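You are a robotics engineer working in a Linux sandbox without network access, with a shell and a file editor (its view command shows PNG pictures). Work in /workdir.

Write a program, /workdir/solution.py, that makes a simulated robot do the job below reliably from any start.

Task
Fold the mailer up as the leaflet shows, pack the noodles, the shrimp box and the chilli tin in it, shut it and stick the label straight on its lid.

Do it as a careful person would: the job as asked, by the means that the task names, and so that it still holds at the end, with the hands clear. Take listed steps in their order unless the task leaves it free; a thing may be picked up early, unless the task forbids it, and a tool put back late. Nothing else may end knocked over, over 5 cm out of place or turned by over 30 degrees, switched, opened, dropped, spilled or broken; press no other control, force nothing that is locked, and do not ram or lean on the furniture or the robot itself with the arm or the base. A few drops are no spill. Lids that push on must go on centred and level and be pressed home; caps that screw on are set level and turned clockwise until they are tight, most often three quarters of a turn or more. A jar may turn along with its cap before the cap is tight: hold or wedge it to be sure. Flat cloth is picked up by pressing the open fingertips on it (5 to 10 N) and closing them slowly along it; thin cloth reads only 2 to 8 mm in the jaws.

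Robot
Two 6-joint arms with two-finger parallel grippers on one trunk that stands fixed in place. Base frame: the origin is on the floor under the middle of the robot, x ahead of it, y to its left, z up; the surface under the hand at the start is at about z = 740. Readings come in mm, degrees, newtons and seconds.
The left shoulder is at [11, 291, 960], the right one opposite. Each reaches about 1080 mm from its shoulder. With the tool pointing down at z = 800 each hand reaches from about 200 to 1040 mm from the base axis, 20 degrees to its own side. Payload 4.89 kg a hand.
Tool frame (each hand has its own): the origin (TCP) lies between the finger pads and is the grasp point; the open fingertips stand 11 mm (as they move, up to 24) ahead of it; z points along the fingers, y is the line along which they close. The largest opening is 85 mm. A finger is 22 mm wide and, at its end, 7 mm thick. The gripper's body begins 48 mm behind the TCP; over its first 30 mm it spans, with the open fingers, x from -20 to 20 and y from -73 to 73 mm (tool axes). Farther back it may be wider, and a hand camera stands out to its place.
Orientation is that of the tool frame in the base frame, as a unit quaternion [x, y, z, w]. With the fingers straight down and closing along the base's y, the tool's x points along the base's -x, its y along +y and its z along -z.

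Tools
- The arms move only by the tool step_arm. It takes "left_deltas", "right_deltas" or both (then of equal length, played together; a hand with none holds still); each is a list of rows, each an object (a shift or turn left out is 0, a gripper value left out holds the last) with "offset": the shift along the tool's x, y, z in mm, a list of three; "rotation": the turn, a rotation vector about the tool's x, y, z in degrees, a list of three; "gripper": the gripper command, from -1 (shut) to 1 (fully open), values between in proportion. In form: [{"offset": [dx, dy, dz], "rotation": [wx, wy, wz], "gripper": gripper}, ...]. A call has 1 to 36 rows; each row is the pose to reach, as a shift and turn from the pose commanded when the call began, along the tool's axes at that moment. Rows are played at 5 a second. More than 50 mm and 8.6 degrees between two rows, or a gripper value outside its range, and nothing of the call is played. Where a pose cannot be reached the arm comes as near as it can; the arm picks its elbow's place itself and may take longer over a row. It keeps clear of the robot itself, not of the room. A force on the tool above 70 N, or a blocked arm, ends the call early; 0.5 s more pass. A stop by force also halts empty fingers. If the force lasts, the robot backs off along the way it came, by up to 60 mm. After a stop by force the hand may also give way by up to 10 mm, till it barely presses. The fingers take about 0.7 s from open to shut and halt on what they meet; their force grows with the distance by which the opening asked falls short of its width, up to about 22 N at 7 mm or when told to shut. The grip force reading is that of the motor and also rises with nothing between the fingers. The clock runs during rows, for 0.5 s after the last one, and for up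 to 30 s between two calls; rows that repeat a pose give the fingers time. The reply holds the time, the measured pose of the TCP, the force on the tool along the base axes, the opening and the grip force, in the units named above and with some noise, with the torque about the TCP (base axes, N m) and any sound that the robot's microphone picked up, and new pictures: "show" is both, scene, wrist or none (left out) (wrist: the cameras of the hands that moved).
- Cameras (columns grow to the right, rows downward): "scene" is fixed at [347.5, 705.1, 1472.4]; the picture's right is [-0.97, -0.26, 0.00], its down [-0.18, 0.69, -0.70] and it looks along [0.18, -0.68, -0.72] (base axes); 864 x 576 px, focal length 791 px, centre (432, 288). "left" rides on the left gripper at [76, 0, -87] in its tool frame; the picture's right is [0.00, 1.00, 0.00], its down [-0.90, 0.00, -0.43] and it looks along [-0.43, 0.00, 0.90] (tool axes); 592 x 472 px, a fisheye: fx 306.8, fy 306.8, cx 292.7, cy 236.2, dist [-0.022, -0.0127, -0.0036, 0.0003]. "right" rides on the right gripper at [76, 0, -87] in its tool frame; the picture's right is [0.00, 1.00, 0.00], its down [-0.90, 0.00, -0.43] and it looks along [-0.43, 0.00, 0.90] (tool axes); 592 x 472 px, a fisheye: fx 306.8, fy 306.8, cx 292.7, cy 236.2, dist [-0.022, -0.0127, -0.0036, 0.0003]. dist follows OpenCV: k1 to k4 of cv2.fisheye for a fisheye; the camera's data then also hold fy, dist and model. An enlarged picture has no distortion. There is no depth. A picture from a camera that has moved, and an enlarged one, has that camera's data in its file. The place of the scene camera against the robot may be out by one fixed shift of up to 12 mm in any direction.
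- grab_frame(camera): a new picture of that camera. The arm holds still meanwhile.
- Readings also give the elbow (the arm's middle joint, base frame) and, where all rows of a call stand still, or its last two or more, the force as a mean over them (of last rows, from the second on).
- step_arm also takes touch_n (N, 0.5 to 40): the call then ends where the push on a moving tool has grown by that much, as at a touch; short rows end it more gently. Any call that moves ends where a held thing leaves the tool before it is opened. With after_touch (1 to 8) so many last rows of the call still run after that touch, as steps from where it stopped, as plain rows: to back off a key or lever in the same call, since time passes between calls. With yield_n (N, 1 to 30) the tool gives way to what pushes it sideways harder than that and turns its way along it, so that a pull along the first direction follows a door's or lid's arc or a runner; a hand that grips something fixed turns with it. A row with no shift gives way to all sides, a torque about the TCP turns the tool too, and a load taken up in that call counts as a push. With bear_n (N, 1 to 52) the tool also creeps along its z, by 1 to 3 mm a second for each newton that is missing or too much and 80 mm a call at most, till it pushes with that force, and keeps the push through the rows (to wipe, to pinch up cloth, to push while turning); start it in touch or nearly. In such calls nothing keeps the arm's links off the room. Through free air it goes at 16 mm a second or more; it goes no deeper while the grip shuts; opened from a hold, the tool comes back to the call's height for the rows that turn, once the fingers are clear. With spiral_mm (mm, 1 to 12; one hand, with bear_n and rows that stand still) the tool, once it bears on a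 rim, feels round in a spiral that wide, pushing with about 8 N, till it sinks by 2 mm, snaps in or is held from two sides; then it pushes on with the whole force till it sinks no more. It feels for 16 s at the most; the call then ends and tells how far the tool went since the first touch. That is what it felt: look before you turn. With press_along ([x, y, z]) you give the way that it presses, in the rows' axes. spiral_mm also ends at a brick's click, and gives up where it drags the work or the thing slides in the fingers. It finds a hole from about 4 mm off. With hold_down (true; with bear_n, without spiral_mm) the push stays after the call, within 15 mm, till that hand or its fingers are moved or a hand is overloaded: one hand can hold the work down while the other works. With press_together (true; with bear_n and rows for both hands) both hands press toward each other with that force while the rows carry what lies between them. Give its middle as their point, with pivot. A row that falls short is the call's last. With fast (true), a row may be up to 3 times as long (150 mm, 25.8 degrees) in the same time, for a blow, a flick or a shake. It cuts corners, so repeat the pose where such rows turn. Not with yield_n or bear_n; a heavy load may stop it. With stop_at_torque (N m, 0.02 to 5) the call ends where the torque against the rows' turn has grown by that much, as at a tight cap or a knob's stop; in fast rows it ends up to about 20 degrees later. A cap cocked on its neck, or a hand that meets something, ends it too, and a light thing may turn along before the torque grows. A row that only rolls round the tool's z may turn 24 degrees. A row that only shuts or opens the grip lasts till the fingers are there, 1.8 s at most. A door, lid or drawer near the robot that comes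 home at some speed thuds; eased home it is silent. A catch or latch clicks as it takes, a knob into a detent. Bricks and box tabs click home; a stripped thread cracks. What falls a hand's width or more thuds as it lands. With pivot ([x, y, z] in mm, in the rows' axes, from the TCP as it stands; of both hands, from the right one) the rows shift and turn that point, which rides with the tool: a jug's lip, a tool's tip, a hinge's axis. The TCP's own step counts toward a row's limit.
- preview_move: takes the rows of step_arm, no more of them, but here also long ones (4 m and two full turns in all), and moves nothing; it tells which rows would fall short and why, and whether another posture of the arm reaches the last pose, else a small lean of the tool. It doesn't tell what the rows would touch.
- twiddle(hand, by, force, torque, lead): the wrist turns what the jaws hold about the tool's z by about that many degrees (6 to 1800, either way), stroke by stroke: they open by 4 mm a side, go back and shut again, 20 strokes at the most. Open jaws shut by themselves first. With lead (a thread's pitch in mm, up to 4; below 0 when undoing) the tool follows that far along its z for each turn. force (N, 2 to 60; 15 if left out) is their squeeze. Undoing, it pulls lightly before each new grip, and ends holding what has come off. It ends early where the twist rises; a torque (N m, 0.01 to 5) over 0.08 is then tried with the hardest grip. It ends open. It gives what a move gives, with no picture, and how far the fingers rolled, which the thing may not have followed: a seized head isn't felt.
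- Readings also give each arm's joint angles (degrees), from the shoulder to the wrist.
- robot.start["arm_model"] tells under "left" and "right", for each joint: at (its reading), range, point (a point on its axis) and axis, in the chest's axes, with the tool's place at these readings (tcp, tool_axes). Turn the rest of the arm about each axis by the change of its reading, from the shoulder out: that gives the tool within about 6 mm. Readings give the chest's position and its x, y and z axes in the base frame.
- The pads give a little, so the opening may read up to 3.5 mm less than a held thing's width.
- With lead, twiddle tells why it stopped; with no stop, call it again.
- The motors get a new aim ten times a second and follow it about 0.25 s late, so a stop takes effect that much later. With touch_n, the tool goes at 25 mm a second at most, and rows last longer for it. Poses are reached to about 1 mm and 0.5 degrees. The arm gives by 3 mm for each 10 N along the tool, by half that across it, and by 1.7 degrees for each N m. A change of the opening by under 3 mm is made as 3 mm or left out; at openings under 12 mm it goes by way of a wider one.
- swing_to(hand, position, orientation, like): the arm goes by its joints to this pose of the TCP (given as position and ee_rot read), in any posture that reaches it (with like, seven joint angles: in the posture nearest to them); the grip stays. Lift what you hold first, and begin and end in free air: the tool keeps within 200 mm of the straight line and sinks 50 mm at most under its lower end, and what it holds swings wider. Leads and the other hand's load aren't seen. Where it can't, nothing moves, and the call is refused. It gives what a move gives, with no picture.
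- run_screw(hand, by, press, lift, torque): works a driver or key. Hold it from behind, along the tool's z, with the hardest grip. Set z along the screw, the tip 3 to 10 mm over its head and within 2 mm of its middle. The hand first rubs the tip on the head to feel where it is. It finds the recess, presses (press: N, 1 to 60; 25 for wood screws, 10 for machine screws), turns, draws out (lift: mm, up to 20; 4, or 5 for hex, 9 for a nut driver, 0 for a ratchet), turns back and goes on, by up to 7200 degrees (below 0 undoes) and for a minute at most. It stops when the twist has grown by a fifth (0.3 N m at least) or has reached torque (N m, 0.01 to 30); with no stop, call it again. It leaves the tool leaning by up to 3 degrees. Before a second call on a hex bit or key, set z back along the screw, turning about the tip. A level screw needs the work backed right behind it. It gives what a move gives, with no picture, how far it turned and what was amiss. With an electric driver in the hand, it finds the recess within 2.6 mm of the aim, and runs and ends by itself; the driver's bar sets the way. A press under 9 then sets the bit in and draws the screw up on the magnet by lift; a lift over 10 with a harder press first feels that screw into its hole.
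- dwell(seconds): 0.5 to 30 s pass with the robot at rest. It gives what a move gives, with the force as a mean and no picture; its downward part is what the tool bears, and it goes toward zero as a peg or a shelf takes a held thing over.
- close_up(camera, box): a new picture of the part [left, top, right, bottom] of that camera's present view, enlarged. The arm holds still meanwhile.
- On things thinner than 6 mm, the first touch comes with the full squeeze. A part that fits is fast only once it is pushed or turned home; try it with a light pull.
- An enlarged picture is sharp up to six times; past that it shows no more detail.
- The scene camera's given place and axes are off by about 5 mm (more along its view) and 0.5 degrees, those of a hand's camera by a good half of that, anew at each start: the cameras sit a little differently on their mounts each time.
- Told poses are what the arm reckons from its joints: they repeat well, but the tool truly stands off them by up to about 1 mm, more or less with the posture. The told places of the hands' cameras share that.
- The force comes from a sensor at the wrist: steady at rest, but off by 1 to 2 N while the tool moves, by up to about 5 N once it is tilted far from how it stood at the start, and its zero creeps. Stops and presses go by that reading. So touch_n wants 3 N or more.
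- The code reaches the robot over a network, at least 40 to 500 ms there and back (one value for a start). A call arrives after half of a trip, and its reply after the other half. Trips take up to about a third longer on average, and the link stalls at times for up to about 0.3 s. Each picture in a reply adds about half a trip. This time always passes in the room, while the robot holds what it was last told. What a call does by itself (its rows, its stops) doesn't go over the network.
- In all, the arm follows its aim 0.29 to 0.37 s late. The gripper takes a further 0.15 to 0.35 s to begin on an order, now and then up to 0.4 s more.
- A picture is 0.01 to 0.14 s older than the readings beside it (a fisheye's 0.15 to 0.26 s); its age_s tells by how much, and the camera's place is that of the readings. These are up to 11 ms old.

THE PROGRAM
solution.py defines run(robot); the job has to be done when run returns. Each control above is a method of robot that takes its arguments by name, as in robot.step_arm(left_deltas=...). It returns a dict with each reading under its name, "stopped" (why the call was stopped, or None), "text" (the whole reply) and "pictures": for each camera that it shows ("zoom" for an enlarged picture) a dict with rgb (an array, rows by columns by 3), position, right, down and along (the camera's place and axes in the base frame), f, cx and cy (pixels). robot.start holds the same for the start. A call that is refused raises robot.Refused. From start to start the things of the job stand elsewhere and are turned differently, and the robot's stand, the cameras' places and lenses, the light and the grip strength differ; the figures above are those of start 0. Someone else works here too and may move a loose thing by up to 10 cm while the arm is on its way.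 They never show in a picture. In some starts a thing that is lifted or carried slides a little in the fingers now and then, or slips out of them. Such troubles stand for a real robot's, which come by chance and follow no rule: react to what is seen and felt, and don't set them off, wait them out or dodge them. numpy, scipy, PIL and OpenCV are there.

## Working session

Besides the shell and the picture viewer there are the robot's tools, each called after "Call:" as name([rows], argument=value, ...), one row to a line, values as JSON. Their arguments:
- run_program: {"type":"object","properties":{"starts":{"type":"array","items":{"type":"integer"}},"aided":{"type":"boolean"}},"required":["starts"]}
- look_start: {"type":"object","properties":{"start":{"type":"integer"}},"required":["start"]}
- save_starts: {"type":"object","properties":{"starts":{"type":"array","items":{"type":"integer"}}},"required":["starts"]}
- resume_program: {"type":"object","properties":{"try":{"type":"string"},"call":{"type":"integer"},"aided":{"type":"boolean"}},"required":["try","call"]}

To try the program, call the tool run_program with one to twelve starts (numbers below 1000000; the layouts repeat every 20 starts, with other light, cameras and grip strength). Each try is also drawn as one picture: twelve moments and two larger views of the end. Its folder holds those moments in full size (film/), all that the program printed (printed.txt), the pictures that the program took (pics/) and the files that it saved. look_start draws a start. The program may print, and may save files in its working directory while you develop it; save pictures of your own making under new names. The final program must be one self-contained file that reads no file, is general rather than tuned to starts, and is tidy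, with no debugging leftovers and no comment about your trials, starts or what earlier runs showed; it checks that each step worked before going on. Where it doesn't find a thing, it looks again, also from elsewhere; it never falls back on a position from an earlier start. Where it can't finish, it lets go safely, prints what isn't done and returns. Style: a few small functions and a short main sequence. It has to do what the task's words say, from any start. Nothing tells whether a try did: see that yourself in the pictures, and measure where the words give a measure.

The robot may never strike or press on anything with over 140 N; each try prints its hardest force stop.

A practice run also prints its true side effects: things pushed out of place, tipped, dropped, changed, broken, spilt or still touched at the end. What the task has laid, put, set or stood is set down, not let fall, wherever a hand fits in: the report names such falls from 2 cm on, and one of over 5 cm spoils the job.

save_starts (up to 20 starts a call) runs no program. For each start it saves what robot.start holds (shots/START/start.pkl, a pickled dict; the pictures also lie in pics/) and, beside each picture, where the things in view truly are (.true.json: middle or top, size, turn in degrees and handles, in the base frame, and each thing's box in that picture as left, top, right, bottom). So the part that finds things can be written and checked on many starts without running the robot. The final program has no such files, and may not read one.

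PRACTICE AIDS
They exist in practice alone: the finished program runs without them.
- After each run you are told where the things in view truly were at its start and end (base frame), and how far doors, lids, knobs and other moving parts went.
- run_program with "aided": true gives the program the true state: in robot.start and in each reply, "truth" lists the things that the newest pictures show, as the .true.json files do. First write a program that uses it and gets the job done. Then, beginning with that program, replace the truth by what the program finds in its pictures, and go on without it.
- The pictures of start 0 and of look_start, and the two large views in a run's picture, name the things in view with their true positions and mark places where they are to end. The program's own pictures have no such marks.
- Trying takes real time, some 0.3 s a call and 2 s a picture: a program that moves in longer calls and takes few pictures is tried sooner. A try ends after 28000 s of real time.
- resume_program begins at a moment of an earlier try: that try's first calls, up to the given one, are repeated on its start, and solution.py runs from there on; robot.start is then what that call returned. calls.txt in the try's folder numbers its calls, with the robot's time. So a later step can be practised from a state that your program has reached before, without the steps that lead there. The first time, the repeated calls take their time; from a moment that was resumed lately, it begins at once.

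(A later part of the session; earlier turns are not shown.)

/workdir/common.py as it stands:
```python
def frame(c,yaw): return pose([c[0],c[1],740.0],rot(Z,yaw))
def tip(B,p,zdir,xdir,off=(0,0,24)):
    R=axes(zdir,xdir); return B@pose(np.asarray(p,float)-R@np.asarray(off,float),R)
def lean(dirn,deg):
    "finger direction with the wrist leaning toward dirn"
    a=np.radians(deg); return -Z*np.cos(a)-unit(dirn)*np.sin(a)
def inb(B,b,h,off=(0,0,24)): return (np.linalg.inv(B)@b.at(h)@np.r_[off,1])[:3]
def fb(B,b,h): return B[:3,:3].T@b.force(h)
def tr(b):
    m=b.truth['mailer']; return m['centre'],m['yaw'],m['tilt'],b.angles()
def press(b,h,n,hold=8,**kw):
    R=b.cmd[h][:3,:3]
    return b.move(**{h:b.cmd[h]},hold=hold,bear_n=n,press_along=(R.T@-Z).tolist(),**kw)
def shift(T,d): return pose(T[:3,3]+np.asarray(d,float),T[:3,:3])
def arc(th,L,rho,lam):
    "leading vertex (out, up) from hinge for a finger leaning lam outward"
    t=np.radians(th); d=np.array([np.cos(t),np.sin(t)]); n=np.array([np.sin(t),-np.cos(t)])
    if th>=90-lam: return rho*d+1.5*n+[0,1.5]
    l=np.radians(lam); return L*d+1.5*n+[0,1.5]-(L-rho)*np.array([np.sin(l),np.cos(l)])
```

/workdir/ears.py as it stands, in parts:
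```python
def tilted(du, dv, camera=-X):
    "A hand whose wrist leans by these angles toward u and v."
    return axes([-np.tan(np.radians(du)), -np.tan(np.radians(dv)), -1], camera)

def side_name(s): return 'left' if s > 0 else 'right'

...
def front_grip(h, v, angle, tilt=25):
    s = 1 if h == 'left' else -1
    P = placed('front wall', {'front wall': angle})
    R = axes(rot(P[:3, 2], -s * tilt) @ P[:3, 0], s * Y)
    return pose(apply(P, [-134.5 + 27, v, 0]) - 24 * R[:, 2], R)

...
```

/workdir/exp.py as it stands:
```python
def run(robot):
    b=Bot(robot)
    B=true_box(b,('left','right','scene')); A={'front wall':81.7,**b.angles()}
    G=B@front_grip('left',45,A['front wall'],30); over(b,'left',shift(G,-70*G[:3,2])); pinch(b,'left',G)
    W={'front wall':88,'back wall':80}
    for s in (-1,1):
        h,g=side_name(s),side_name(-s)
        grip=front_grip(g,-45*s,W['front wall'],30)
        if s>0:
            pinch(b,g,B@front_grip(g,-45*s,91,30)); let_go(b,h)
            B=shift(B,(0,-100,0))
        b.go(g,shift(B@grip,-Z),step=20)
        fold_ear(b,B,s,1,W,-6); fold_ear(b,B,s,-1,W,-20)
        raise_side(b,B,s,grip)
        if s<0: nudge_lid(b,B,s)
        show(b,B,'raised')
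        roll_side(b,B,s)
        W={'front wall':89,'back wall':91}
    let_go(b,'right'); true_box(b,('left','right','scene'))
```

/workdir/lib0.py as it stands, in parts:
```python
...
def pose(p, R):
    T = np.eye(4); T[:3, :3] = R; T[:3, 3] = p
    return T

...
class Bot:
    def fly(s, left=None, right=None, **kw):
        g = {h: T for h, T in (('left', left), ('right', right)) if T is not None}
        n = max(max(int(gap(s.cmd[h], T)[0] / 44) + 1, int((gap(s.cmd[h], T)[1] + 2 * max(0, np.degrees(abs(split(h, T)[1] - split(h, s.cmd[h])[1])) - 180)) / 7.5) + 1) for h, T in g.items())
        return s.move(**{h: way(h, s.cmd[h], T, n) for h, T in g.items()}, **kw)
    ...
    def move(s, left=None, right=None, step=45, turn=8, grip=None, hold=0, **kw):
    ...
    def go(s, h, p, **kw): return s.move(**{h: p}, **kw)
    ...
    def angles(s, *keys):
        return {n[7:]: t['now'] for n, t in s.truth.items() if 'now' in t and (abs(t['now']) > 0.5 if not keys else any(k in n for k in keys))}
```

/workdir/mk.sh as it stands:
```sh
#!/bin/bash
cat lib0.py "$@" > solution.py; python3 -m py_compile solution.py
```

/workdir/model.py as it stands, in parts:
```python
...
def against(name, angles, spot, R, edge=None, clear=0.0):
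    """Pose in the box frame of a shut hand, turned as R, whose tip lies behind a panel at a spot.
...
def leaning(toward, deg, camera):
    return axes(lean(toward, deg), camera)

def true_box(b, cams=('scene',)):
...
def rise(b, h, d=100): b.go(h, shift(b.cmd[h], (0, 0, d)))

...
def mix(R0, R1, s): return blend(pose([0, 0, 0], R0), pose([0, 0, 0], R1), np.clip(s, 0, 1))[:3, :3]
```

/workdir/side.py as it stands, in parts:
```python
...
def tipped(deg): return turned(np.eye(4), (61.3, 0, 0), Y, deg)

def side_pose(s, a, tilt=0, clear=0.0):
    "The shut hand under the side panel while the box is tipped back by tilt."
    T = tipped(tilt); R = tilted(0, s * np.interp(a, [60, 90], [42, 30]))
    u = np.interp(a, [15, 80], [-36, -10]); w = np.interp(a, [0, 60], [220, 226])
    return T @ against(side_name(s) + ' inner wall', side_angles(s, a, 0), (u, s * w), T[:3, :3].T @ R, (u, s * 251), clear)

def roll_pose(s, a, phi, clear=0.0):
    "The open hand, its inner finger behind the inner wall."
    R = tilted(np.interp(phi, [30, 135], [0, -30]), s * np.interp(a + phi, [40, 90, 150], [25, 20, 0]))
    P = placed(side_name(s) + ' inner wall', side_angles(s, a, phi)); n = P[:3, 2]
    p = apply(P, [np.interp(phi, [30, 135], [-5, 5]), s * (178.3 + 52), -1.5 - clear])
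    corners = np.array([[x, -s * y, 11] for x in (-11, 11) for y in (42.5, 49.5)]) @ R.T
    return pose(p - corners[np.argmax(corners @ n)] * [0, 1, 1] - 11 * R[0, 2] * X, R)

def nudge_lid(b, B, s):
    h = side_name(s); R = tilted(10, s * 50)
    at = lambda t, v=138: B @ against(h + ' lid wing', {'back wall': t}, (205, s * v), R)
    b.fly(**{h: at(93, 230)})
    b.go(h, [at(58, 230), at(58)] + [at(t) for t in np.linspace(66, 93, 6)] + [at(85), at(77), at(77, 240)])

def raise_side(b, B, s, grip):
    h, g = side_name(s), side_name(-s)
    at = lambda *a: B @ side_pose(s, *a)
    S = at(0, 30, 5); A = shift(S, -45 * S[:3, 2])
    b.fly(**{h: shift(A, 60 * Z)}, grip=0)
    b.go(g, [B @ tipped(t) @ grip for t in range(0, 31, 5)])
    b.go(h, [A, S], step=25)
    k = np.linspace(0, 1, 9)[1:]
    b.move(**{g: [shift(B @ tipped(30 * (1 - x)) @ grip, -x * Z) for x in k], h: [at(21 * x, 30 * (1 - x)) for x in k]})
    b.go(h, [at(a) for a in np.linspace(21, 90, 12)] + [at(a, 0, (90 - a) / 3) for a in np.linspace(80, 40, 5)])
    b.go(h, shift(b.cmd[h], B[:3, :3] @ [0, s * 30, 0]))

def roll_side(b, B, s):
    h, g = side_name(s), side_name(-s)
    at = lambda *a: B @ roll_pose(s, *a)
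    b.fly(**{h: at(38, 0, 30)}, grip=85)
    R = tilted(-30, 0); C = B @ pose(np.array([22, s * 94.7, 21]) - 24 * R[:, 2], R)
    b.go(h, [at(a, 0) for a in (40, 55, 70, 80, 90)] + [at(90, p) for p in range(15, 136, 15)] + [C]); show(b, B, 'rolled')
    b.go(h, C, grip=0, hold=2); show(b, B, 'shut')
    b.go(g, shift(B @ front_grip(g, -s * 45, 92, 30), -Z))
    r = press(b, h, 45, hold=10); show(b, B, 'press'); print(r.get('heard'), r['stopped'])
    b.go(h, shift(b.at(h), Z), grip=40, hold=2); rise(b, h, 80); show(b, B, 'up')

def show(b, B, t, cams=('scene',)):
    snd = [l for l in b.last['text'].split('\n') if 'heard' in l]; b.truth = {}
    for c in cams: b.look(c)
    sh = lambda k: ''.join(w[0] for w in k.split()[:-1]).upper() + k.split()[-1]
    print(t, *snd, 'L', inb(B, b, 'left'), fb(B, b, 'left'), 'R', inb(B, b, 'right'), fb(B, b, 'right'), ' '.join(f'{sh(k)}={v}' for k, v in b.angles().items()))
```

Call:
resume_program(try="017_start0", call=69, aided=true)

```text
start 0: the program ran to its end; ended at 298 s after 80 calls; force stops 0; side effects: kit box left inner is still touched; picture: runs/029_start0/film.png
truly, at the start (base frame, mm): mailer middle [443.0, -2.0, 741.0], turned -93.0 degrees; noodles middle [568.0, -365.0, 758.0], turned -83.0 degrees; mailer inside top [447.0, -2.0, 743.0], turned -93.0 degrees; shrimp box middle [480.0, -368.0, 758.0], turned -88.0 degrees; chilli tin middle [393.0, -381.0, 758.0], turned -85.0 degrees; label middle [519.0, 289.0, 815.0], turned -57.0 degrees; mailer left lid wing middle [644.0, 101.0, 741.0], turned to 0.0 degrees (shut 90.0, open 0.0); mailer lid middle [637.0, -14.0, 741.0], turned to -0.0 degrees (shut 90.0, open 0.0); mailer tuck flap middle [730.0, -19.0, 741.0], turned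 to -0.0 degrees (shut 90.0, open 0.0); mailer left back ear middle [547.0, 115.0, 741.0], turned to 0.0 degrees (shut 90.0, open 0.0); mailer back wall middle [541.0, -8.0, 741.0], turned to -0.0 degrees (shut 90.0, open 0.0); mailer right lid wing middle [630.0, -128.0, 741.0], turned to 0.0 degrees (shut 90.0, open 0.0); goods board middle [480.0, -373.0, 745.0], turned -85.0 degrees; mailer right back ear middle [532.0, -130.0, 741.0], turned to 0.0 degrees (shut 90.0, open 0.0); mailer left outer wall middle [451.0, 133.0, 741.0], turned to 0.0 degrees (shut 90.0, open 0.0); mailer left wall top middle [453.0, 172.0, 741.0], turned to 0.0 degrees (shut 90.0, open 0.0)
truly, at the end (base frame, mm): mailer middle [408.0, -101.0, 741.0], turned -91.0 degrees; noodles middle [568.0, -365.0, 758.0], turned -83.0 degrees; mailer inside top [412.0, -101.0, 743.0], turned -91.0 degrees; shrimp box middle [480.0, -368.0, 758.0], turned -88.0 degrees; chilli tin middle [393.0, -381.0, 758.0], turned -85.0 degrees; label middle [519.0, 289.0, 815.0], turned -57.0 degrees; mailer left inner wall middle [410.0, -9.0, 824.0], turned to 72.5 degrees (shut 90.0, open 0.0); mailer left wall top middle [411.0, 26.0, 812.0], turned to 27.7 degrees (shut 90.0, open 0.0); mailer left back ear middle [459.0, -4.0, 784.0], turned to 81.8 degrees (shut 90.0, open 0.0); mailer left outer wall middle [411.0, 12.0, 775.0], turned to 66.3 degrees (shut 90.0, open 0.0); mailer left front ear middle [374.0, -5.0, 778.0], turned to 88.8 degrees (shut 90.0, open 0.0); mailer right front ear middle [370.0, -197.0, 778.0], turned to 86.8 degrees (shut 90.0, open 0.0); mailer left lid wing middle [519.0, 10.0, 866.0], turned to 0.2 degrees (shut 90.0, open 0.0); mailer front wall middle [344.0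, -100.0, 778.0], turned to 86.0 degrees (shut 90.0, open 0.0); mailer lid middle [516.0, -104.0, 866.0], turned to 0.1 degrees (shut 90.0, open 0.0); mailer right outer wall middle [405.0, -234.0, 755.0], turned to 20.9 degrees (shut 90.0, open 0.0)
truly, parts that move: mailer left lid wing turns from 90 (shut) to 0 (open) degrees: 0 at the start, 0 to 0.2 on the way, 0.2 at the end; mailer lid turns from 90 (shut) to 0 (open) degrees: -0 at the start, -0 to 1 on the way, 0.1 at the end; mailer tuck flap turns from 90 (shut) to 0 (open) degrees: -0 at the start, -0 to 0.6 on the way, 0.6 at the end; mailer left back ear turns from 90 (shut) to 0 (open) degrees: 0 at the start, -5.1 to 155.5 on the way, 81.8 at the end; mailer back wall turns from 90 (shut) to 0 (open) degrees: -0 at the start, -0 to 92.2 on the way, 69.4 at the end; mailer right lid wing turns from 90 (shut) to 0 (open) degrees: 0 at the start, 0 to 1.5 on the way, 1.4 at the end; mailer right back ear turns from 90 (shut) to 0 (open) degrees: 0 at the start, -5.1 to 159.2 on the way, 83.6 at the end; mailer left outer wall turns from 90 (shut) to 0 (open) degrees: 0 at the start, 0 to 90.1 on the way, 66.3 at the end
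box [407.3  -3.9] -1.8 tilt 0 {'lid': 1.0, 'tuck flap': 0.6, 'right back ear': -5.1, 'back wall': 80.7, 'right front ear': -17.2}
pinch 2.8 [-1.   0.6 -0.9]
raised L [-63.5  45.3  47.9] [-1.   1.4  1.4] R [ 107.  -240.6  139. ] [-1.1  0.1  1. ] Fwall=88.1 LFear=-17.2 Bwall=80.6 RLwing=1.5 LBear=-3.8 RIwall=1.3 RFear=86.9 lid=0.8
rolled L [-63.6  45.2  47.8] [-1.2 -0.5  0.7] R [ 22.1 -94.6  21.9] [-1.3 -0.4  0.1] RBear=83.8 ROwall=24.2 RFear=86.9 Fwall=88.1 LFear=-17.2 Bwall=79.2 RLwing=1.4
shut L [-63.4  45.   47.9] [-0.3 -1.   0.4] R [ 21.9 -94.5  21.9] [-2.1  0.3  0.2] RBear=89.6 ROwall=24.2 RFear=87.8 Fwall=87.9 LFear=-17.2 Bwall=79.0 RLwing=1.4
press L [-60.1  44.9  47.7] [ 1.8 -1.5 -1.7] R [ 24.3 -94.3   8.4] [ 2.4 -3.5 44.6] RBear=90.1 ROwall=21.3 RFear=88.7 Fwall=91.6 LFear=-17.2 Bwall=92.2 RLwing=1.4
None None
up L [-60.2  45.   47.8] [-1.   0.1 -1.1] R [ 19.2 -94.7  84.1] [-1.2 -0.3 -0.3] Fwall=91.9 RBear=83.8 LFear=-17.2 RFear=87.2 RLwing=1.4 ROwall=19.9 lid=0.7
pinch 3.2 [-0.5 -0.6  0.8]
raised L [-26.5 249.8  59.9] [-1.3  0.2 -0.8] R [-61.7 -45.9  47.4] [-1.4  0.1  3.9] RFear=86.9 Fwall=88.9 LIwall=1.3 ROwall=20.6 LWtop=1.3 RBear=83.7 LOwall=34.4 Bwall=68.0 LFear=88.7
rolled L [18.2 87.7 36.3] [-11.2  -7.1  31.8] R [-61.8 -46.   47.3] [ 0.1 -0.2  2.2] LOwall=89.6 LIwall=103.4 LWtop=23.6 LBear=89.8 RFear=86.9 Fwall=88.6 ROwall=20.6 Bwall=67.8 RBear=83.7
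shut L [19.3 86.  35.3] [ -6.9 -14.5  27.9] R [-61.3 -44.6  47.2] [1.6 4.9 1.7] LIwall=107.0 LOwall=89.5 LWtop=20.9 LBear=89.3 RFear=86.8 Fwall=88.2 ROwall=20.6 Bwall=68.5 RBear=83.7
press L [22.4 81.8 25.8] [ -0.8 -27.1  42.8] R [-58.7 -42.2  47.2] [ 2.1 11.7  1.8] LIwall=109.1 LOwall=89.7 LWtop=23.5 LBear=89.4 RFear=86.8 Fwall=90.7 Bwall=69.2 ROwall=20.7 RBear=83.6
None None
up L [19.5 87.5 97. ] [-0.6  1.4 -0.1] R [-59.5 -45.2  47.1] [-0.7  0.9  4.1] LIwall=72.6 RFear=86.8 LWtop=26.3 Fwall=91.6 LBear=81.8 LOwall=67.9 LFear=88.8 ROwall=20.9 RBear=83.6
box [ 408.3 -101.4] -1.4 tilt 0 {'left inner wall': 72.5, 'left wall top': 27.7, 'left back ear': 81.8, 'left outer wall': 66.3, 'left front ear': 88.8, 'right front ear': 86.8, 'front wall': 86.0, 'right outer wall': 20.9}
```

```bash
cd /workdir && python3 - <<'E'
s=open('side.py').read()
a=s.index("def nudge_lid"); z=s.index("    b.go(h, C, grip=0, hold=2)")
s=s[:a]+'''def nudge_lid(b, B, s):
    h = side_name(s); R = tilted(10, s * 50)
    at = lambda t, v=138: B @ against(h + ' lid wing', {'back wall': t}, (205, s * v), R)
    under = lambda *a: B @ side_pose(s, *a)
    out = shift(under(28, 0, 12), -75 * under(28)[:3, 2])
    b.go(h, [under(a) for a in (90, 75, 60, 45)] + [under(28, 0, 12), out, at(58, 250), at(58)])
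    b.go(h, [at(t) for t in np.linspace(66, 93, 6)] + [at(85), at(77), at(77, 250), out, under(28, 0, 12)])
    b.go(h, [under(a) for a in np.linspace(35, 80, 7)])

def raise_side(b, B, s, grip):
    h, g = side_name(s), side_name(-s)
    at = lambda *a: B @ side_pose(s, *a)
    S = at(0, 30, 5); A = shift(S, -45 * S[:3, 2])
    b.fly(**{h: shift(A, 60 * Z)}, grip=0)
    b.go(g, [B @ tipped(t) @ grip for t in range(0, 31, 5)])
    b.go(h, [A, S], step=25)
    k = np.linspace(0, 1, 9)[1:]
    b.move(**{g: [shift(B @ tipped(30 * (1 - x)) @ grip, -x * Z) for x in k], h: [at(21 * x, 30 * (1 - x)) for x in k]})
    b.go(h, [at(a) for a in np.linspace(21, 80, 10)])

def roll_side(b, B, s):
    h, g = side_name(s), side_name(-s)
    at = lambda *a: B @ roll_pose(s, *a)
    b.go(h, at(90, 45), step=15); b.go(h, at(90, 45), grip=85, hold=1); show(b, B, 'opened')
    R = tilted(-30, 0); C = B @ pose(np.array([22, s * 94.7, 21]) - 24 * R[:, 2], R)
    b.go(h, [at(90, p) for p in range(60, 136, 15)] + [C]); show(b, B, 'rolled')
'''+s[z:]
open('side.py','w').write(s)
E
./mk.sh common.py model.py ears.py side.py exp.py
```

```text
(no output)
```

Call:
resume_program(try="017_start0", call=69, aided=true)

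```text
start 0: the program ran to its end; ended at 303 s after 83 calls; force stops 0; side effects: none; picture: runs/030_start0/film.png
truly, at the start (base frame, mm): mailer middle [443.0, -2.0, 741.0], turned -93.0 degrees; noodles middle [568.0, -365.0, 758.0], turned -83.0 degrees; mailer inside top [447.0, -2.0, 743.0], turned -93.0 degrees; shrimp box middle [480.0, -368.0, 758.0], turned -88.0 degrees; chilli tin middle [393.0, -381.0, 758.0], turned -85.0 degrees; label middle [519.0, 289.0, 815.0], turned -57.0 degrees; mailer left lid wing middle [644.0, 101.0, 741.0], turned to 0.0 degrees (shut 90.0, open 0.0); mailer lid middle [637.0, -14.0, 741.0], turned to -0.0 degrees (shut 90.0, open 0.0); mailer tuck flap middle [730.0, -19.0, 741.0], turned to -0.0 degrees (shut 90.0, open 0.0); mailer left back ear middle [547.0, 115.0, 741.0], turned to 0.0 degrees (shut 90.0, open 0.0); mailer back wall middle [541.0, -8.0, 741.0], turned to -0.0 degrees (shut 90.0, open 0.0); mailer right lid wing middle [630.0, -128.0, 741.0], turned to 0.0 degrees (shut 90.0, open 0.0); goods board middle [480.0, -373.0, 745.0], turned -85.0 degrees; mailer right back ear middle [532.0, -130.0, 741.0], turned to 0.0 degrees (shut 90.0, open 0.0); mailer left outer wall middle [451.0, 133.0, 741.0], turned to 0.0 degrees (shut 90.0, open 0.0); mailer left wall top middle [453.0, 172.0, 741.0], turned to 0.0 degrees (shut 90.0, open 0.0)
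truly, at the end (base frame, mm): mailer middle [414.0, -113.0, 741.0], turned -92.0 degrees; noodles middle [568.0, -365.0, 758.0], turned -83.0 degrees; mailer inside top [418.0, -113.0, 743.0], turned -92.0 degrees; shrimp box middle [480.0, -368.0, 758.0], turned -88.0 degrees; chilli tin middle [393.0, -381.0, 758.0], turned -85.0 degrees; label middle [519.0, 289.0, 815.0], turned -57.0 degrees; mailer left back ear middle [459.0, -9.0, 781.0], turned to 66.7 degrees (shut 90.0, open 0.0); mailer right inner wall middle [410.0, -231.0, 822.0], turned to 68.1 degrees (shut 90.0, open 0.0); mailer left lid wing middle [502.0, -1.0, 873.0], turned to 0.2 degrees (shut 90.0, open 0.0); mailer left front ear middle [350.0, 11.0, 776.0], turned to -6.1 degrees (shut 90.0, open 0.0); mailer right front ear middle [374.0, -208.0, 779.0], turned to 86.9 degrees (shut 90.0, open 0.0); mailer left outer wall middle [417.0, 22.0, 741.0], turned to -0.0 degrees (shut 90.0, open 0.0); mailer right wall top middle [409.0, -260.0, 800.0], turned to 30.5 degrees (shut 90.0, open 0.0); mailer left wall top middle [419.0, 62.0, 742.0], turned to 0.8 degrees (shut 90.0, open 0.0); mailer front wall middle [349.0, -111.0, 778.0], turned to 85.8 degrees (shut 90.0, open 0.0); mailer right outer wall middle [410.0, -236.0, 769.0], turned to 48.7 degrees (shut 90.0, open 0.0)
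truly, parts that move: mailer left lid wing turns from 90 (shut) to 0 (open) degrees: 0 at the start, 0 to 0.2 on the way, 0.2 at the end; mailer lid turns from 90 (shut) to 0 (open) degrees: -0 at the start, -0.1 to 1 on the way, -0.1 at the end; mailer tuck flap turns from 90 (shut) to 0 (open) degrees: -0 at the start, -0 to 0.6 on the way, 0.6 at the end; mailer left back ear turns from 90 (shut) to 0 (open) degrees: 0 at the start, -5.1 to 122.8 on the way, 66.7 at the end; mailer back wall turns from 90 (shut) to 0 (open) degrees: -0 at the start, -0 to 90.8 on the way, 72.8 at the end; mailer right lid wing turns from 90 (shut) to 0 (open) degrees: 0 at the start, 0 to 1.5 on the way, 1.3 at the end; mailer right back ear turns from 90 (shut) to 0 (open) degrees: 0 at the start, -5.1 to 158.7 on the way, 83.6 at the end; mailer left outer wall turns from 90 (shut) to 0 (open) degrees: 0 at the start, 0 to 0.4 on the way, -0 at the end
4] R [  -9.4 -129.9  126.5] [-0.8 -1.1  0.2] RIwall=3.8 Fwall=88.0 LFear=-17.2 RWtop=4.5 RLwing=1.5 ROwall=75.5 RFear=88.1 RBear=85.7 Bwall=78.3
opened L [-63.   45.5  47.9] [-1.   2.4 -0.9] R [  -1.6 -107.7  105. ] [-0.2 -2.3  0.3] RIwall=13.5 RWtop=25.1 Fwall=88.1 LFear=-17.2 ROwall=90.4 RLwing=1.5 RFear=90.1 RBear=91.1 lid=1.0
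rolled L [-63.   45.   47.7] [-0.2 -0.9 -1.4] R [ 22.3 -93.8  23. ] [-2.8  0.   3.8] ROwall=89.7 RIwall=88.1 RBear=92.0 RWtop=52.9 RFear=89.6 Fwall=87.9 LFear=-17.2 Bwall=78.5 RLwing=1.4
shut L [-61.5  42.6  48. ] [ 4.2 -8.5 -3.3] R [ 21.5 -91.5  23.4] [-5.9  7.5  6.3] RIwall=117.9 ROwall=89.8 RWtop=50.5 RBear=89.5 RFear=89.6 Fwall=86.3 LFear=-17.2 Bwall=79.4 RLwing=1.4
press L [-59.8  43.   48. ] [ 2.2 -8.  -2. ] R [ 21.7 -94.2  21. ] [-4.6  1.4 45.1] RIwall=118.2 ROwall=90.1 RBear=89.9 RWtop=56.6 RFear=89.7 Fwall=87.3 LFear=-17.2 Bwall=81.5 RLwing=1.4
None None
up L [-60.6  45.1  47.9] [-0.7  0.4  0. ] R [ 17.7 -94.7  98. ] [-1.2 -0.4 -0.3] RIwall=72.7 Fwall=92.0 RWtop=31.6 LFear=-17.2 RLwing=1.4 RBear=83.7 ROwall=56.1 RFear=88.5
pinch 46.4 [ 5.4  3.2 13.4]
  stopped: stopped in row 21 (right hand): the held thing left the tool; the commanded pose is now th
raised L [-10.7 130.2 126.6] [-1.1  0.4 -0.5] R [-57.8 -45.1  54.6] [ 3.4 -1.  20.4] Fwall=83.4 RFear=86.9 RIwall=68.1 ROwall=49.8 RWtop=30.6 RBear=83.3 LBear=66.5 LWtop=0.9
opened L [ -3.1 108.5 103. ] [-0.   0.1 -0.4] R [-57.8 -45.1  54.5] [ 3.4 -1.  19.7] Fwall=83.5 RFear=86.9 RIwall=68.1 LFear=-6.1 LBear=66.5 ROwall=49.8 RWtop=30.6 RBear=83.3
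rolled L [21.6 95.2 21.5] [-0.7  1.2 -0.1] R [-57.8 -45.1  54.5] [ 3.2 -0.7 20.6] LBear=66.5 Fwall=83.5 RFear=86.9 LWtop=0.9 RIwall=68.1 ROwall=49.8 LIwall=0.7 RWtop=30.6 Bwall=72.8
shut L [21.3 94.  21.2] [-1.4 -0.8  0.6] R [-58.  -45.3  54.2] [ 3.5 -0.6 19.6] LBear=81.9 Fwall=83.5 RFear=86.9 LWtop=0.9 RIwall=68.1 ROwall=49.8 LIwall=0.7 RWtop=30.6 Bwall=72.8
press L [19.3 94.3  8.1] [-12.3   5.3  43.7] R [-55.5 -44.7  54.1] [ 4.3  1.  15.7] LBear=81.0 Fwall=86.4 RFear=86.8 LWtop=0.9 RIwall=68.1 ROwall=49.3 LIwall=0.7 RWtop=30.6 RBear=84.4
None None
up L [16.7 96.1 82.6] [ 0.1  0.8 -0.3] R [-56.  -45.4  53.4] [ 3.1 -1.2 14.9] Fwall=88.9 RFear=86.8 LBear=66.8 RIwall=68.1 LFear=-6.1 ROwall=49.2 RWtop=30.6 RBear=83.7
box [ 413.6 -113. ] -1.5 tilt 0 {'left back ear': 66.7, 'right inner wall': 68.1, 'left front ear': -6.1, 'right front ear': 86.9, 'right wall top': 30.5, 'left wall top': 0.8, 'front wall': 85.8, 'right outer wall': 48.7}
```

```bash
cd /workdir && python3 - <<'E'
s=open('side.py').read()
a=s.index("    R = tilted(-30, 0); C = B"); z=s.index("def show")
s=s[:a]+'''    R = tilted(-30, 0); C = B @ pose(np.array([22, s * 94.7, 28]) - 24 * R[:, 2], R)
    b.go(h, [at(90, p) for p in range(60, 136, 15)] + [C]); show(b, B, 'rolled')
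    b.go(g, shift(B @ front_grip(g, -s * 45, 92, 30), -Z))
    for i in range(3):
        b.go(h, C, grip=22, hold=2); show(b, B, 'loose')
        press(b, h, 18, hold=6); show(b, B, 'bear')
        r = b.go(h, b.cmd[h], grip=0, hold=2); show(b, B, 'shut')
        if 'click' in r['text']: break
        r = press(b, h, 45, hold=10); show(b, B, 'press')
        if 'click' in r['text']: break
    else: raise RuntimeError('no click')
    b.go(h, shift(b.at(h), Z), grip=40, hold=2); rise(b, h, 80); show(b, B, 'up')

'''+s[z:]
s=s.replace("b.angles().items()))","b.angles().items() if 'wall' in k and abs(v) > 5))")
open('side.py','w').write(s)
s=open('exp.py').read()
s=s.replace("""    B=true_box(b,('left','right','scene')); A=""","""    B=frame((410.2,-4),-2.0); R1=leaning(X+Y,35,-Y)
    def P(t,R,spot,c=0): return B@against('tuck flap',{'back wall':t},spot,R,(spot[0],83),c)
    for t in (152,157,162):
        b.move(left=P(t,R1,(117,-10)),hold=3,step=4); show(b,B,t)
    b.move(left=[P(t,mix(R1,leaning(X+Y*.5,55,-Y),(150-t)/40),(117,-10)) for t in range(150,79,-5)])
    b.move(left=shift(b.cmd['left'],B[:3,:3]@[60,40,80])); rise(b,'right',120)
    B=true_box(b,('left','right','scene')); A=""").replace("'back wall':80","'back wall':85")
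open('exp.py','w').write(s)
E
./mk.sh common.py model.py ears.py side.py exp.py
```

```text
(no output)
```

Call:
resume_program(try="017_start0", call=64, aided=true)

```text
start 0: the program crashed; ended at 336 s after 116 calls; force stops 0; side effects: kit box front is still touched; kit box left side is still touched; kit box left roll is still touched; kit box left inner is still touched; picture: runs/031_start0/film.png
truly, at the start (base frame, mm): mailer middle [443.0, -2.0, 741.0], turned -93.0 degrees; noodles middle [568.0, -365.0, 758.0], turned -83.0 degrees; mailer inside top [447.0, -2.0, 743.0], turned -93.0 degrees; shrimp box middle [480.0, -368.0, 758.0], turned -88.0 degrees; chilli tin middle [393.0, -381.0, 758.0], turned -85.0 degrees; label middle [519.0, 289.0, 815.0], turned -57.0 degrees; mailer left lid wing middle [644.0, 101.0, 741.0], turned to 0.0 degrees (shut 90.0, open 0.0); mailer lid middle [637.0, -14.0, 741.0], turned to -0.0 degrees (shut 90.0, open 0.0); mailer tuck flap middle [730.0, -19.0, 741.0], turned to -0.0 degrees (shut 90.0, open 0.0); mailer left back ear middle [547.0, 115.0, 741.0], turned to 0.0 degrees (shut 90.0, open 0.0); mailer back wall middle [541.0, -8.0, 741.0], turned to -0.0 degrees (shut 90.0, open 0.0); mailer right lid wing middle [630.0, -128.0, 741.0], turned to 0.0 degrees (shut 90.0, open 0.0); goods board middle [480.0, -373.0, 745.0], turned -85.0 degrees; mailer right back ear middle [532.0, -130.0, 741.0], turned to 0.0 degrees (shut 90.0, open 0.0); mailer left outer wall middle [451.0, 133.0, 741.0], turned to 0.0 degrees (shut 90.0, open 0.0); mailer left wall top middle [453.0, 172.0, 741.0], turned to 0.0 degrees (shut 90.0, open 0.0)
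truly, at the end (base frame, mm): mailer middle [407.0, -99.0, 741.0], turned -91.0 degrees; noodles middle [568.0, -365.0, 758.0], turned -83.0 degrees; shrimp box middle [480.0, -368.0, 758.0], turned -88.0 degrees; chilli tin middle [393.0, -381.0, 758.0], turned -85.0 degrees; label middle [519.0, 289.0, 815.0], turned -57.0 degrees; mailer left inner wall middle [409.0, -13.0, 781.0], turned to 95.5 degrees (shut 90.0, open 0.0); mailer left outer wall middle [409.0, -1.0, 778.0], turned to 90.0 degrees (shut 90.0, open 0.0); mailer left back ear middle [443.0, -5.0, 777.0], turned to 89.6 degrees (shut 90.0, open 0.0); mailer left wall top middle [409.0, -4.0, 815.0], turned to 75.4 degrees (shut 90.0, open 0.0); mailer front wall middle [347.0, -98.0, 778.0], turned to 91.0 degrees (shut 90.0, open 0.0); mailer right wall top middle [406.0, -195.0, 814.0], turned to 91.5 degrees (shut 90.0, open 0.0); mailer right inner wall middle [406.0, -191.0, 778.0], turned to 88.0 degrees (shut 90.0, open 0.0); mailer right outer wall middle [406.0, -198.0, 778.0], turned to 89.6 degrees (shut 90.0, open 0.0); mailer back wall middle [469.0, -100.0, 778.0], turned to 89.2 degrees (shut 90.0, open 0.0); mailer right back ear middle [440.0, -195.0, 777.0], turned to 89.5 degrees (shut 90.0, open 0.0); mailer left lid wing middle [472.0, 14.0, 875.0], turned to 0.2 degrees (shut 90.0, open 0.0)
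truly, parts that move: mailer left lid wing turns from 90 (shut) to 0 (open) degrees: 0 at the start, 0 to 0.2 on the way, 0.2 at the end; mailer lid turns from 90 (shut) to 0 (open) degrees: -0 at the start, -1.4 to 9.4 on the way, 0.9 at the end; mailer tuck flap turns from 90 (shut) to 0 (open) degrees: -0 at the start, -0 to 0.6 on the way, 0.6 at the end; mailer left back ear turns from 90 (shut) to 0 (open) degrees: 0 at the start, -41.6 to 168 on the way, 89.6 at the end; mailer back wall turns from 90 (shut) to 0 (open) degrees: -0 at the start, -0 to 152.4 on the way, 89.2 at the end; mailer right lid wing turns from 90 (shut) to 0 (open) degrees: 0 at the start, 0 to 1.3 on the way, 1.3 at the end; mailer right back ear turns from 90 (shut) to 0 (open) degrees: 0 at the start, -41.6 to 159.2 on the way, 89.5 at the end; mailer left outer wall turns from 90 (shut) to 0 (open) degrees: 0 at the start, 0 to 90.3 on the way, 90 at the end
l=88.0 ROwall=89.6 Bwall=89.2
bear L [21.8 92.4 25.6] [-2.2 -3.5 16. ] R [-58.8 -43.2  47.4] [1.2 6.8 2.4] LIwall=66.5 LOwall=89.3 LWtop=96.3 Fwall=90.9 RWtop=91.5 RIwall=88.0 ROwall=89.6 Bwall=89.2
shut L [21.7 92.7 25.5] [-2.6 -2.  16.3] R [-58.8 -43.2  47.4] [1.7 6.7 1.8] LIwall=70.5 LOwall=89.3 LWtop=93.4 Fwall=90.9 RWtop=91.5 RIwall=88.0 ROwall=89.6 Bwall=89.2
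press L [22.4 92.3 19.1] [-4.3 -1.  43.5] R [-58.9 -43.3  47.4] [2.2 6.7 1.3] LIwall=79.8 LOwall=90.1 LWtop=85.8 Fwall=90.9 RWtop=91.5 RIwall=88.0 ROwall=89.6 Bwall=89.2
  stopped: stopped in row 3 (left hand): the held thing left the tool; the commanded pose is now the 
loose L [18.1 95.4 20.2] [0.2 0.4 0.3] R [-59.6 -43.9  47.4] [-0.7  0.7  0.7] LIwall=86.2 LOwall=89.2 LWtop=82.1 Fwall=91.0 RWtop=91.5 RIwall=88.0 ROwall=89.6 Bwall=89.2
bear L [17.5 94.7 18.8] [-1.5  0.9 16.6] R [-59.9 -44.   47.3] [-1.4 -0.7 -0.7] LIwall=86.0 LOwall=89.2 LWtop=82.3 Fwall=91.0 RWtop=91.5 RIwall=88.0 ROwall=89.6 Bwall=89.2
shut L [18.4 94.1 19.1] [-2.2  2.7 24.5] R [-59.9 -44.3  47.3] [-3.6 -3.6  4.2] LIwall=89.0 LOwall=89.8 LWtop=79.6 Fwall=91.0 RWtop=91.5 RIwall=88.0 ROwall=89.6 Bwall=89.2
press L [17.9 94.2 18.1] [ 0.3  6.1 45.8] R [-60.8 -44.2  47.2] [-3.2 -2.8  0.3] LIwall=89.5 LOwall=89.5 LWtop=79.7 Fwall=91.0 RWtop=91.5 RIwall=88.0 ROwall=89.6 Bwall=89.2
loose L [18.9 95.8 22.5] [-0.6 -1.5  0. ] R [-60.  -43.4  47.6] [-1.2  3.2  0.9] LIwall=89.3 LOwall=89.2 LWtop=79.9 Fwall=91.0 RWtop=91.5 RIwall=88.0 ROwall=89.6 Bwall=89.2
bear L [18.6 95.4 19.9] [-2.4  0.3 17.2] R [-60.  -43.4  47.3] [ 0.4  3.6 -2.1] LIwall=89.1 LOwall=89.2 LWtop=80.1 Fwall=91.0 RWtop=91.5 RIwall=88.0 ROwall=89.6 Bwall=89.2
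shut L [18.6 95.  20.1] [-0.6 -1.7 15.4] R [-60.  -43.5  47.3] [-0.6  2.8 -0.7] LIwall=94.1 LOwall=89.9 LWtop=76.2 Fwall=91.0 RWtop=91.5 RIwall=88.0 ROwall=89.6 Bwall=89.2
press L [17.8 95.1 19.2] [-3.   4.3 42.1] R [-60.4 -43.5  47.3] [-1.4  0.8  0.4] LIwall=95.5 LOwall=90.0 LWtop=75.4 Fwall=91.0 RWtop=91.5 RIwall=88.0 ROwall=89.6 Bwall=89.2
Traceback (most recent call last):
  File "solution.py", line 343, in run
    roll_side(b,B,s)
    ~~~~~~~~~^^^^^^^
  File "solution.py", line 313, in roll_side
    else: raise RuntimeError('no click')
          ^^^^^^^^^^^^^^^^^^^^^^^^^^^^^^
RuntimeError: no click
```

```bash
cd /workdir && head -22 runs/031_start0/printed.txt; grep -n "" runs/031_start0/calls.txt | sed -n 105,165p | awk '{printf "%s %s %s; ", $1,$2,substr($4,1,4)}'; ls runs/031_start0/pics | grep png | tail -18 | tr '\n' ' '
```

```text
152 L [ 17.4 -10.2  37.4] [ 7.1 -0.1 12.1] R [   0.7 -213.1   -9.7] [-3.2 -0.3 24.3] Bwall=145.1 Fwall=81.7
157 L [ 15.3 -10.1  34.5] [ 7.7 -2.3 17. ] R [   0.7 -213.1   -9.7] [-3.1 -0.1 24.6] Bwall=149.0 Fwall=81.7
162 L [ 13.6 -10.2  31.6] [ 9.2 -4.9 21.4] R [   0.7 -213.1   -9.7] [-2.8  0.2 24.5] Bwall=152.4 Fwall=78.3
box [407.3  -3.9] -1.8 tilt 0 {'tuck flap': 0.6, 'back wall': 88.7, 'right back ear': -19.7, 'right front ear': -17.2}
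pinch 2.8 [-0.4  0.4  0.7]
raised L [-62.4  45.3  47.8] [-1.1 -0.2  3.6] R [ -10.1 -130.5  126.3] [-1.2 -0.8 -0.3] Fwall=88.2 ROwall=74.0 Bwall=86.0
opened L [-62.2  45.9  47.7] [-0.8  2.7  2.7] R [  -2.7 -107.7  104.2] [-0.5 -1.6  0.8] RIwall=13.8 RWtop=23.9 Fwall=88.2 ROwall=90.3
rolled L [-62.2  45.2  47.7] [-0.9 -0.9  2.1] R [ 21.8 -94.7  28.9] [-2.5  0.7  1.4] ROwall=89.9 RWtop=98.9 RIwall=38.6 Fwall=88.1 Bwall=86.0
loose L [-58.2  41.3  48.1] [  3.6 -13.5  -1.3] R [ 20.3 -90.7  29.9] [-6.3 13.3  2.2] RIwall=66.2 ROwall=89.3 RWtop=96.5 Fwall=91.0 Bwall=86.0
bear L [-58.2  41.3  48. ] [  3.8 -13.1  -2.2] R [ 22.5 -89.7  24.7] [-3.4 13.4 14.4] RIwall=67.1 ROwall=89.3 RWtop=95.9 Fwall=90.9 Bwall=86.0
shut L [-58.4  41.3  48. ] [  3.2 -12.9  -2.1] R [ 22.4 -90.1  24.7] [-3.4  9.7 16.6] RIwall=75.1 ROwall=89.2 RWtop=90.0 Fwall=90.8 Bwall=86.0
press L [-58.5  41.4  48. ] [  4.1 -13.4  -3. ] R [ 22.2 -90.1  18.9] [-5.9 10.3 46.9] RIwall=80.9 ROwall=89.2 RWtop=85.9 Fwall=90.7 Bwall=86.0
loose L [-59.9  42.9  48.2] [-1.8 -7.5  2.7] R [ 17.6 -96.   22.9] [-2.   7.  -0.7] ROwall=89.3 RIwall=94.6 RWtop=76.5 Fwall=90.9 Bwall=86.0
bear L [-59.4  43.   47.6] [ 0.1 -7.9  0.4] R [ 18.  -95.5  20.1] [-0.9  4.9 19.2] ROwall=89.3 RIwall=94.6 RWtop=76.5 Fwall=91.0 Bwall=86.0
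shut L [-59.8  42.8  47.7] [-1.7 -7.9  0.5] R [ 17.5 -97.2  20.3] [-3.8  5.2 19.8] RIwall=109.7 ROwall=90.0 RWtop=70.4 Fwall=91.0 Bwall=85.9
press heard: click, click L [-60.9  43.   47.5] [-3.5 -6.7  1.4] R [ 17.8 -97.2  17.9] [-3.3  1.8 42.2] RIwall=90.0 ROwall=89.7 RWtop=90.3 Fwall=91.1 Bwall=87.9
up L [-59.4  44.8  47.9] [-0.7 -0.4  0.7] R [ 13.4 -98.   93.8] [-1.4 -0.2 -0.4] RWtop=91.5 Fwall=91.1 ROwall=89.6 RIwall=87.9
pinch 2.8 [0.5 0.4 0.7]
raised L [-10.  130.3 126.6] [-1.3  1.2 -0.5] R [-62.5 -45.   47.4] [-0.6 -0.2  3.7] LIwall=6.7 Fwall=89.2 RWtop=91.5 LWtop=7.3 RIwall=87.9 ROwall=89.6 LOwall=74.0
opened L [ -2.2 108.3 103.3] [-0.4  1.6  0.7] R [-62.4 -45.1  47.4] [-0.5 -0.6  4.3] LIwall=12.4 LWtop=28.8 Fwall=89.2 RWtop=91.5 RIwall=87.9 ROwall=89.6 LOwall=90.3
rolled L [21.8 94.5 29.1] [-1.6 -0.7  1.3] R [-62.3 -44.6  47.4] [-0.2  0.6  3.4] LOwall=89.5 LWtop=98.7 LIwall=34.6 Fwall=89.2 RWtop=91.5 RIwall=87.9 ROwall=89.6
loose L [21.4 92.7 28.9] [-2.1 -6.4 -0.3] R [-58.9 -43.2  47.5] [0.9 6.5 2.6] LIwall=65.7 LOwall=89.3 LWtop=96.9 Fwall=90.9 RWtop=91.5 RIwall=88.0 ROwall=89.6 Bwall=89.2
105:105 216.0 step; 106:106 216.3 grab; 107:107 218.8 step; 108:108 219.1 grab; 109:109 220.3 step; 110:110 223.2 step; 111:111 223.5 grab; 112:112 225.9 step; 113:113 226.2 grab; 114:114 228.2 step; 115:115 228.5 grab; 116:116 231.7 step; 117:117 232.0 grab; 118:118 233.7 step; 119:119 233.9 grab; 120:120 236.5 step; 121:121 236.8 grab; 122:122 238.8 step; 123:123 239.1 grab; 124:124 242.3 step; 125:125 242.7 grab; 126:126 244.3 step; 127:127 245.8 step; 128:128 246.1 grab; 129:129 249.7 step; 130:130 251.2 step; 131:131 253.5 step; 132:132 255.4 step; 133:133 256.7 step; 134:134 258.5 step; 135:135 262.0 step; 136:136 263.7 step; 137:137 269.0 step; 138:138 270.7 step; 139:139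 272.1 step; 140:140 273.7 step; 141:141 275.4 step; 142:142 280.5 step; 143:143 282.2 step; 144:144 283.5 step; 145:145 285.4 step; 146:146 287.6 step; 147:147 289.5 step; 148:148 292.0 step; 149:149 294.9 step; 150:150 295.2 grab; 151:151 297.0 step; 152:152 299.1 step; 153:153 299.4 grab; 154:154 301.8 step; 155:155 302.1 grab; 156:156 303.3 step; 157:157 305.6 step; 158:158 305.9 grab; 159:159 308.3 step; 160:160 308.6 grab; 161:161 310.6 step; 162:162 310.9 grab; 163:163 314.1 step; 164:164 314.4 grab; 165:165 316.2 step; 149_scene.png 151_scene.png 154_scene.png 178_scene.png 181_scene.png 183_scene.png 186_scene.png 188_scene.png 190_scene.png 192_scene.png 194_scene.png 196_scene.png 198_scene.png 200_scene.png 202_scene.png 204_scene.png 206_scene.png 208_scene.png 
```

View /workdir/runs/031_start0/film.png

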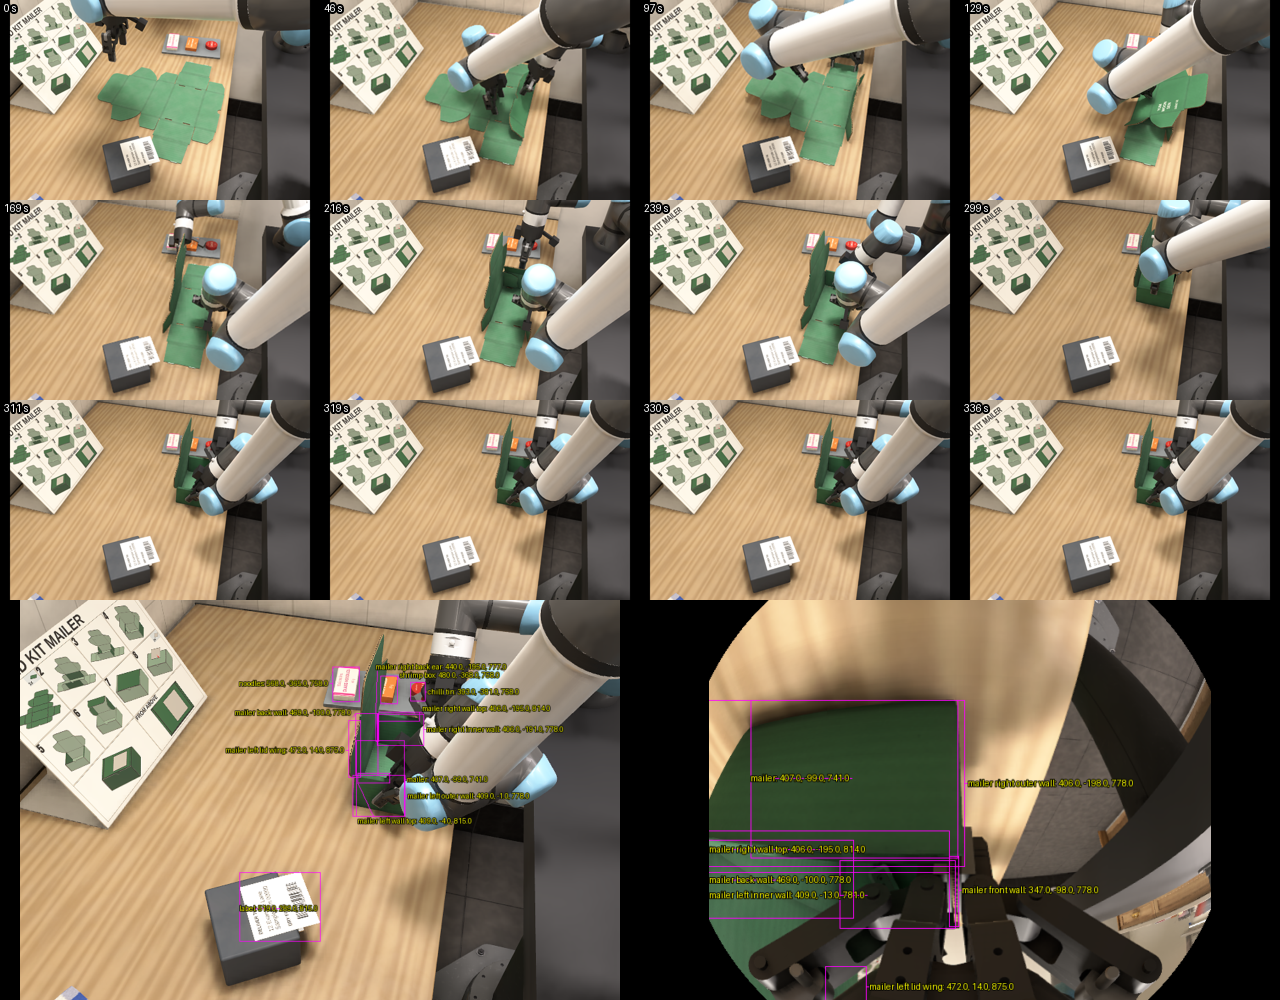

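```bash
cd /workdir
cp exp.py exp_sides.py; cat > exp.py <<'E'
def run(robot):
    b=Bot(robot); s=1; h,g='left','right'
    B=frame((407.3,-103.9),-1.8)
    R = tilted(-30, 0); C = lambda z,w=94.7: B @ pose(np.array([22, s * w, z]) - 24 * R[:, 2], R)
    b.go(g, shift(B @ front_grip(g, -s * 45, 92, 30), -2*Z))
    b.go(h,C(20)); b.go(h,C(20),grip=26,hold=1); show(b,B,'loose')
    for z,w in ((24,99),(28,102),(32,105),(35,105)):
        b.go(h,C(z,w),hold=1); show(b,B,z)
    b.go(h,C(35,95),grip=0,hold=3); show(b,B,'shut'); print(b.last['left_grip_width'])
    r = press(b, h, 45, hold=10); show(b, B, 'press')
    b.go(h, shift(b.at(h), Z), grip=40, hold=2); rise(b, h, 80); show(b, B, 'up')
E
./mk.sh common.py model.py ears.py side.py exp.py
```

```text
(no output)
```

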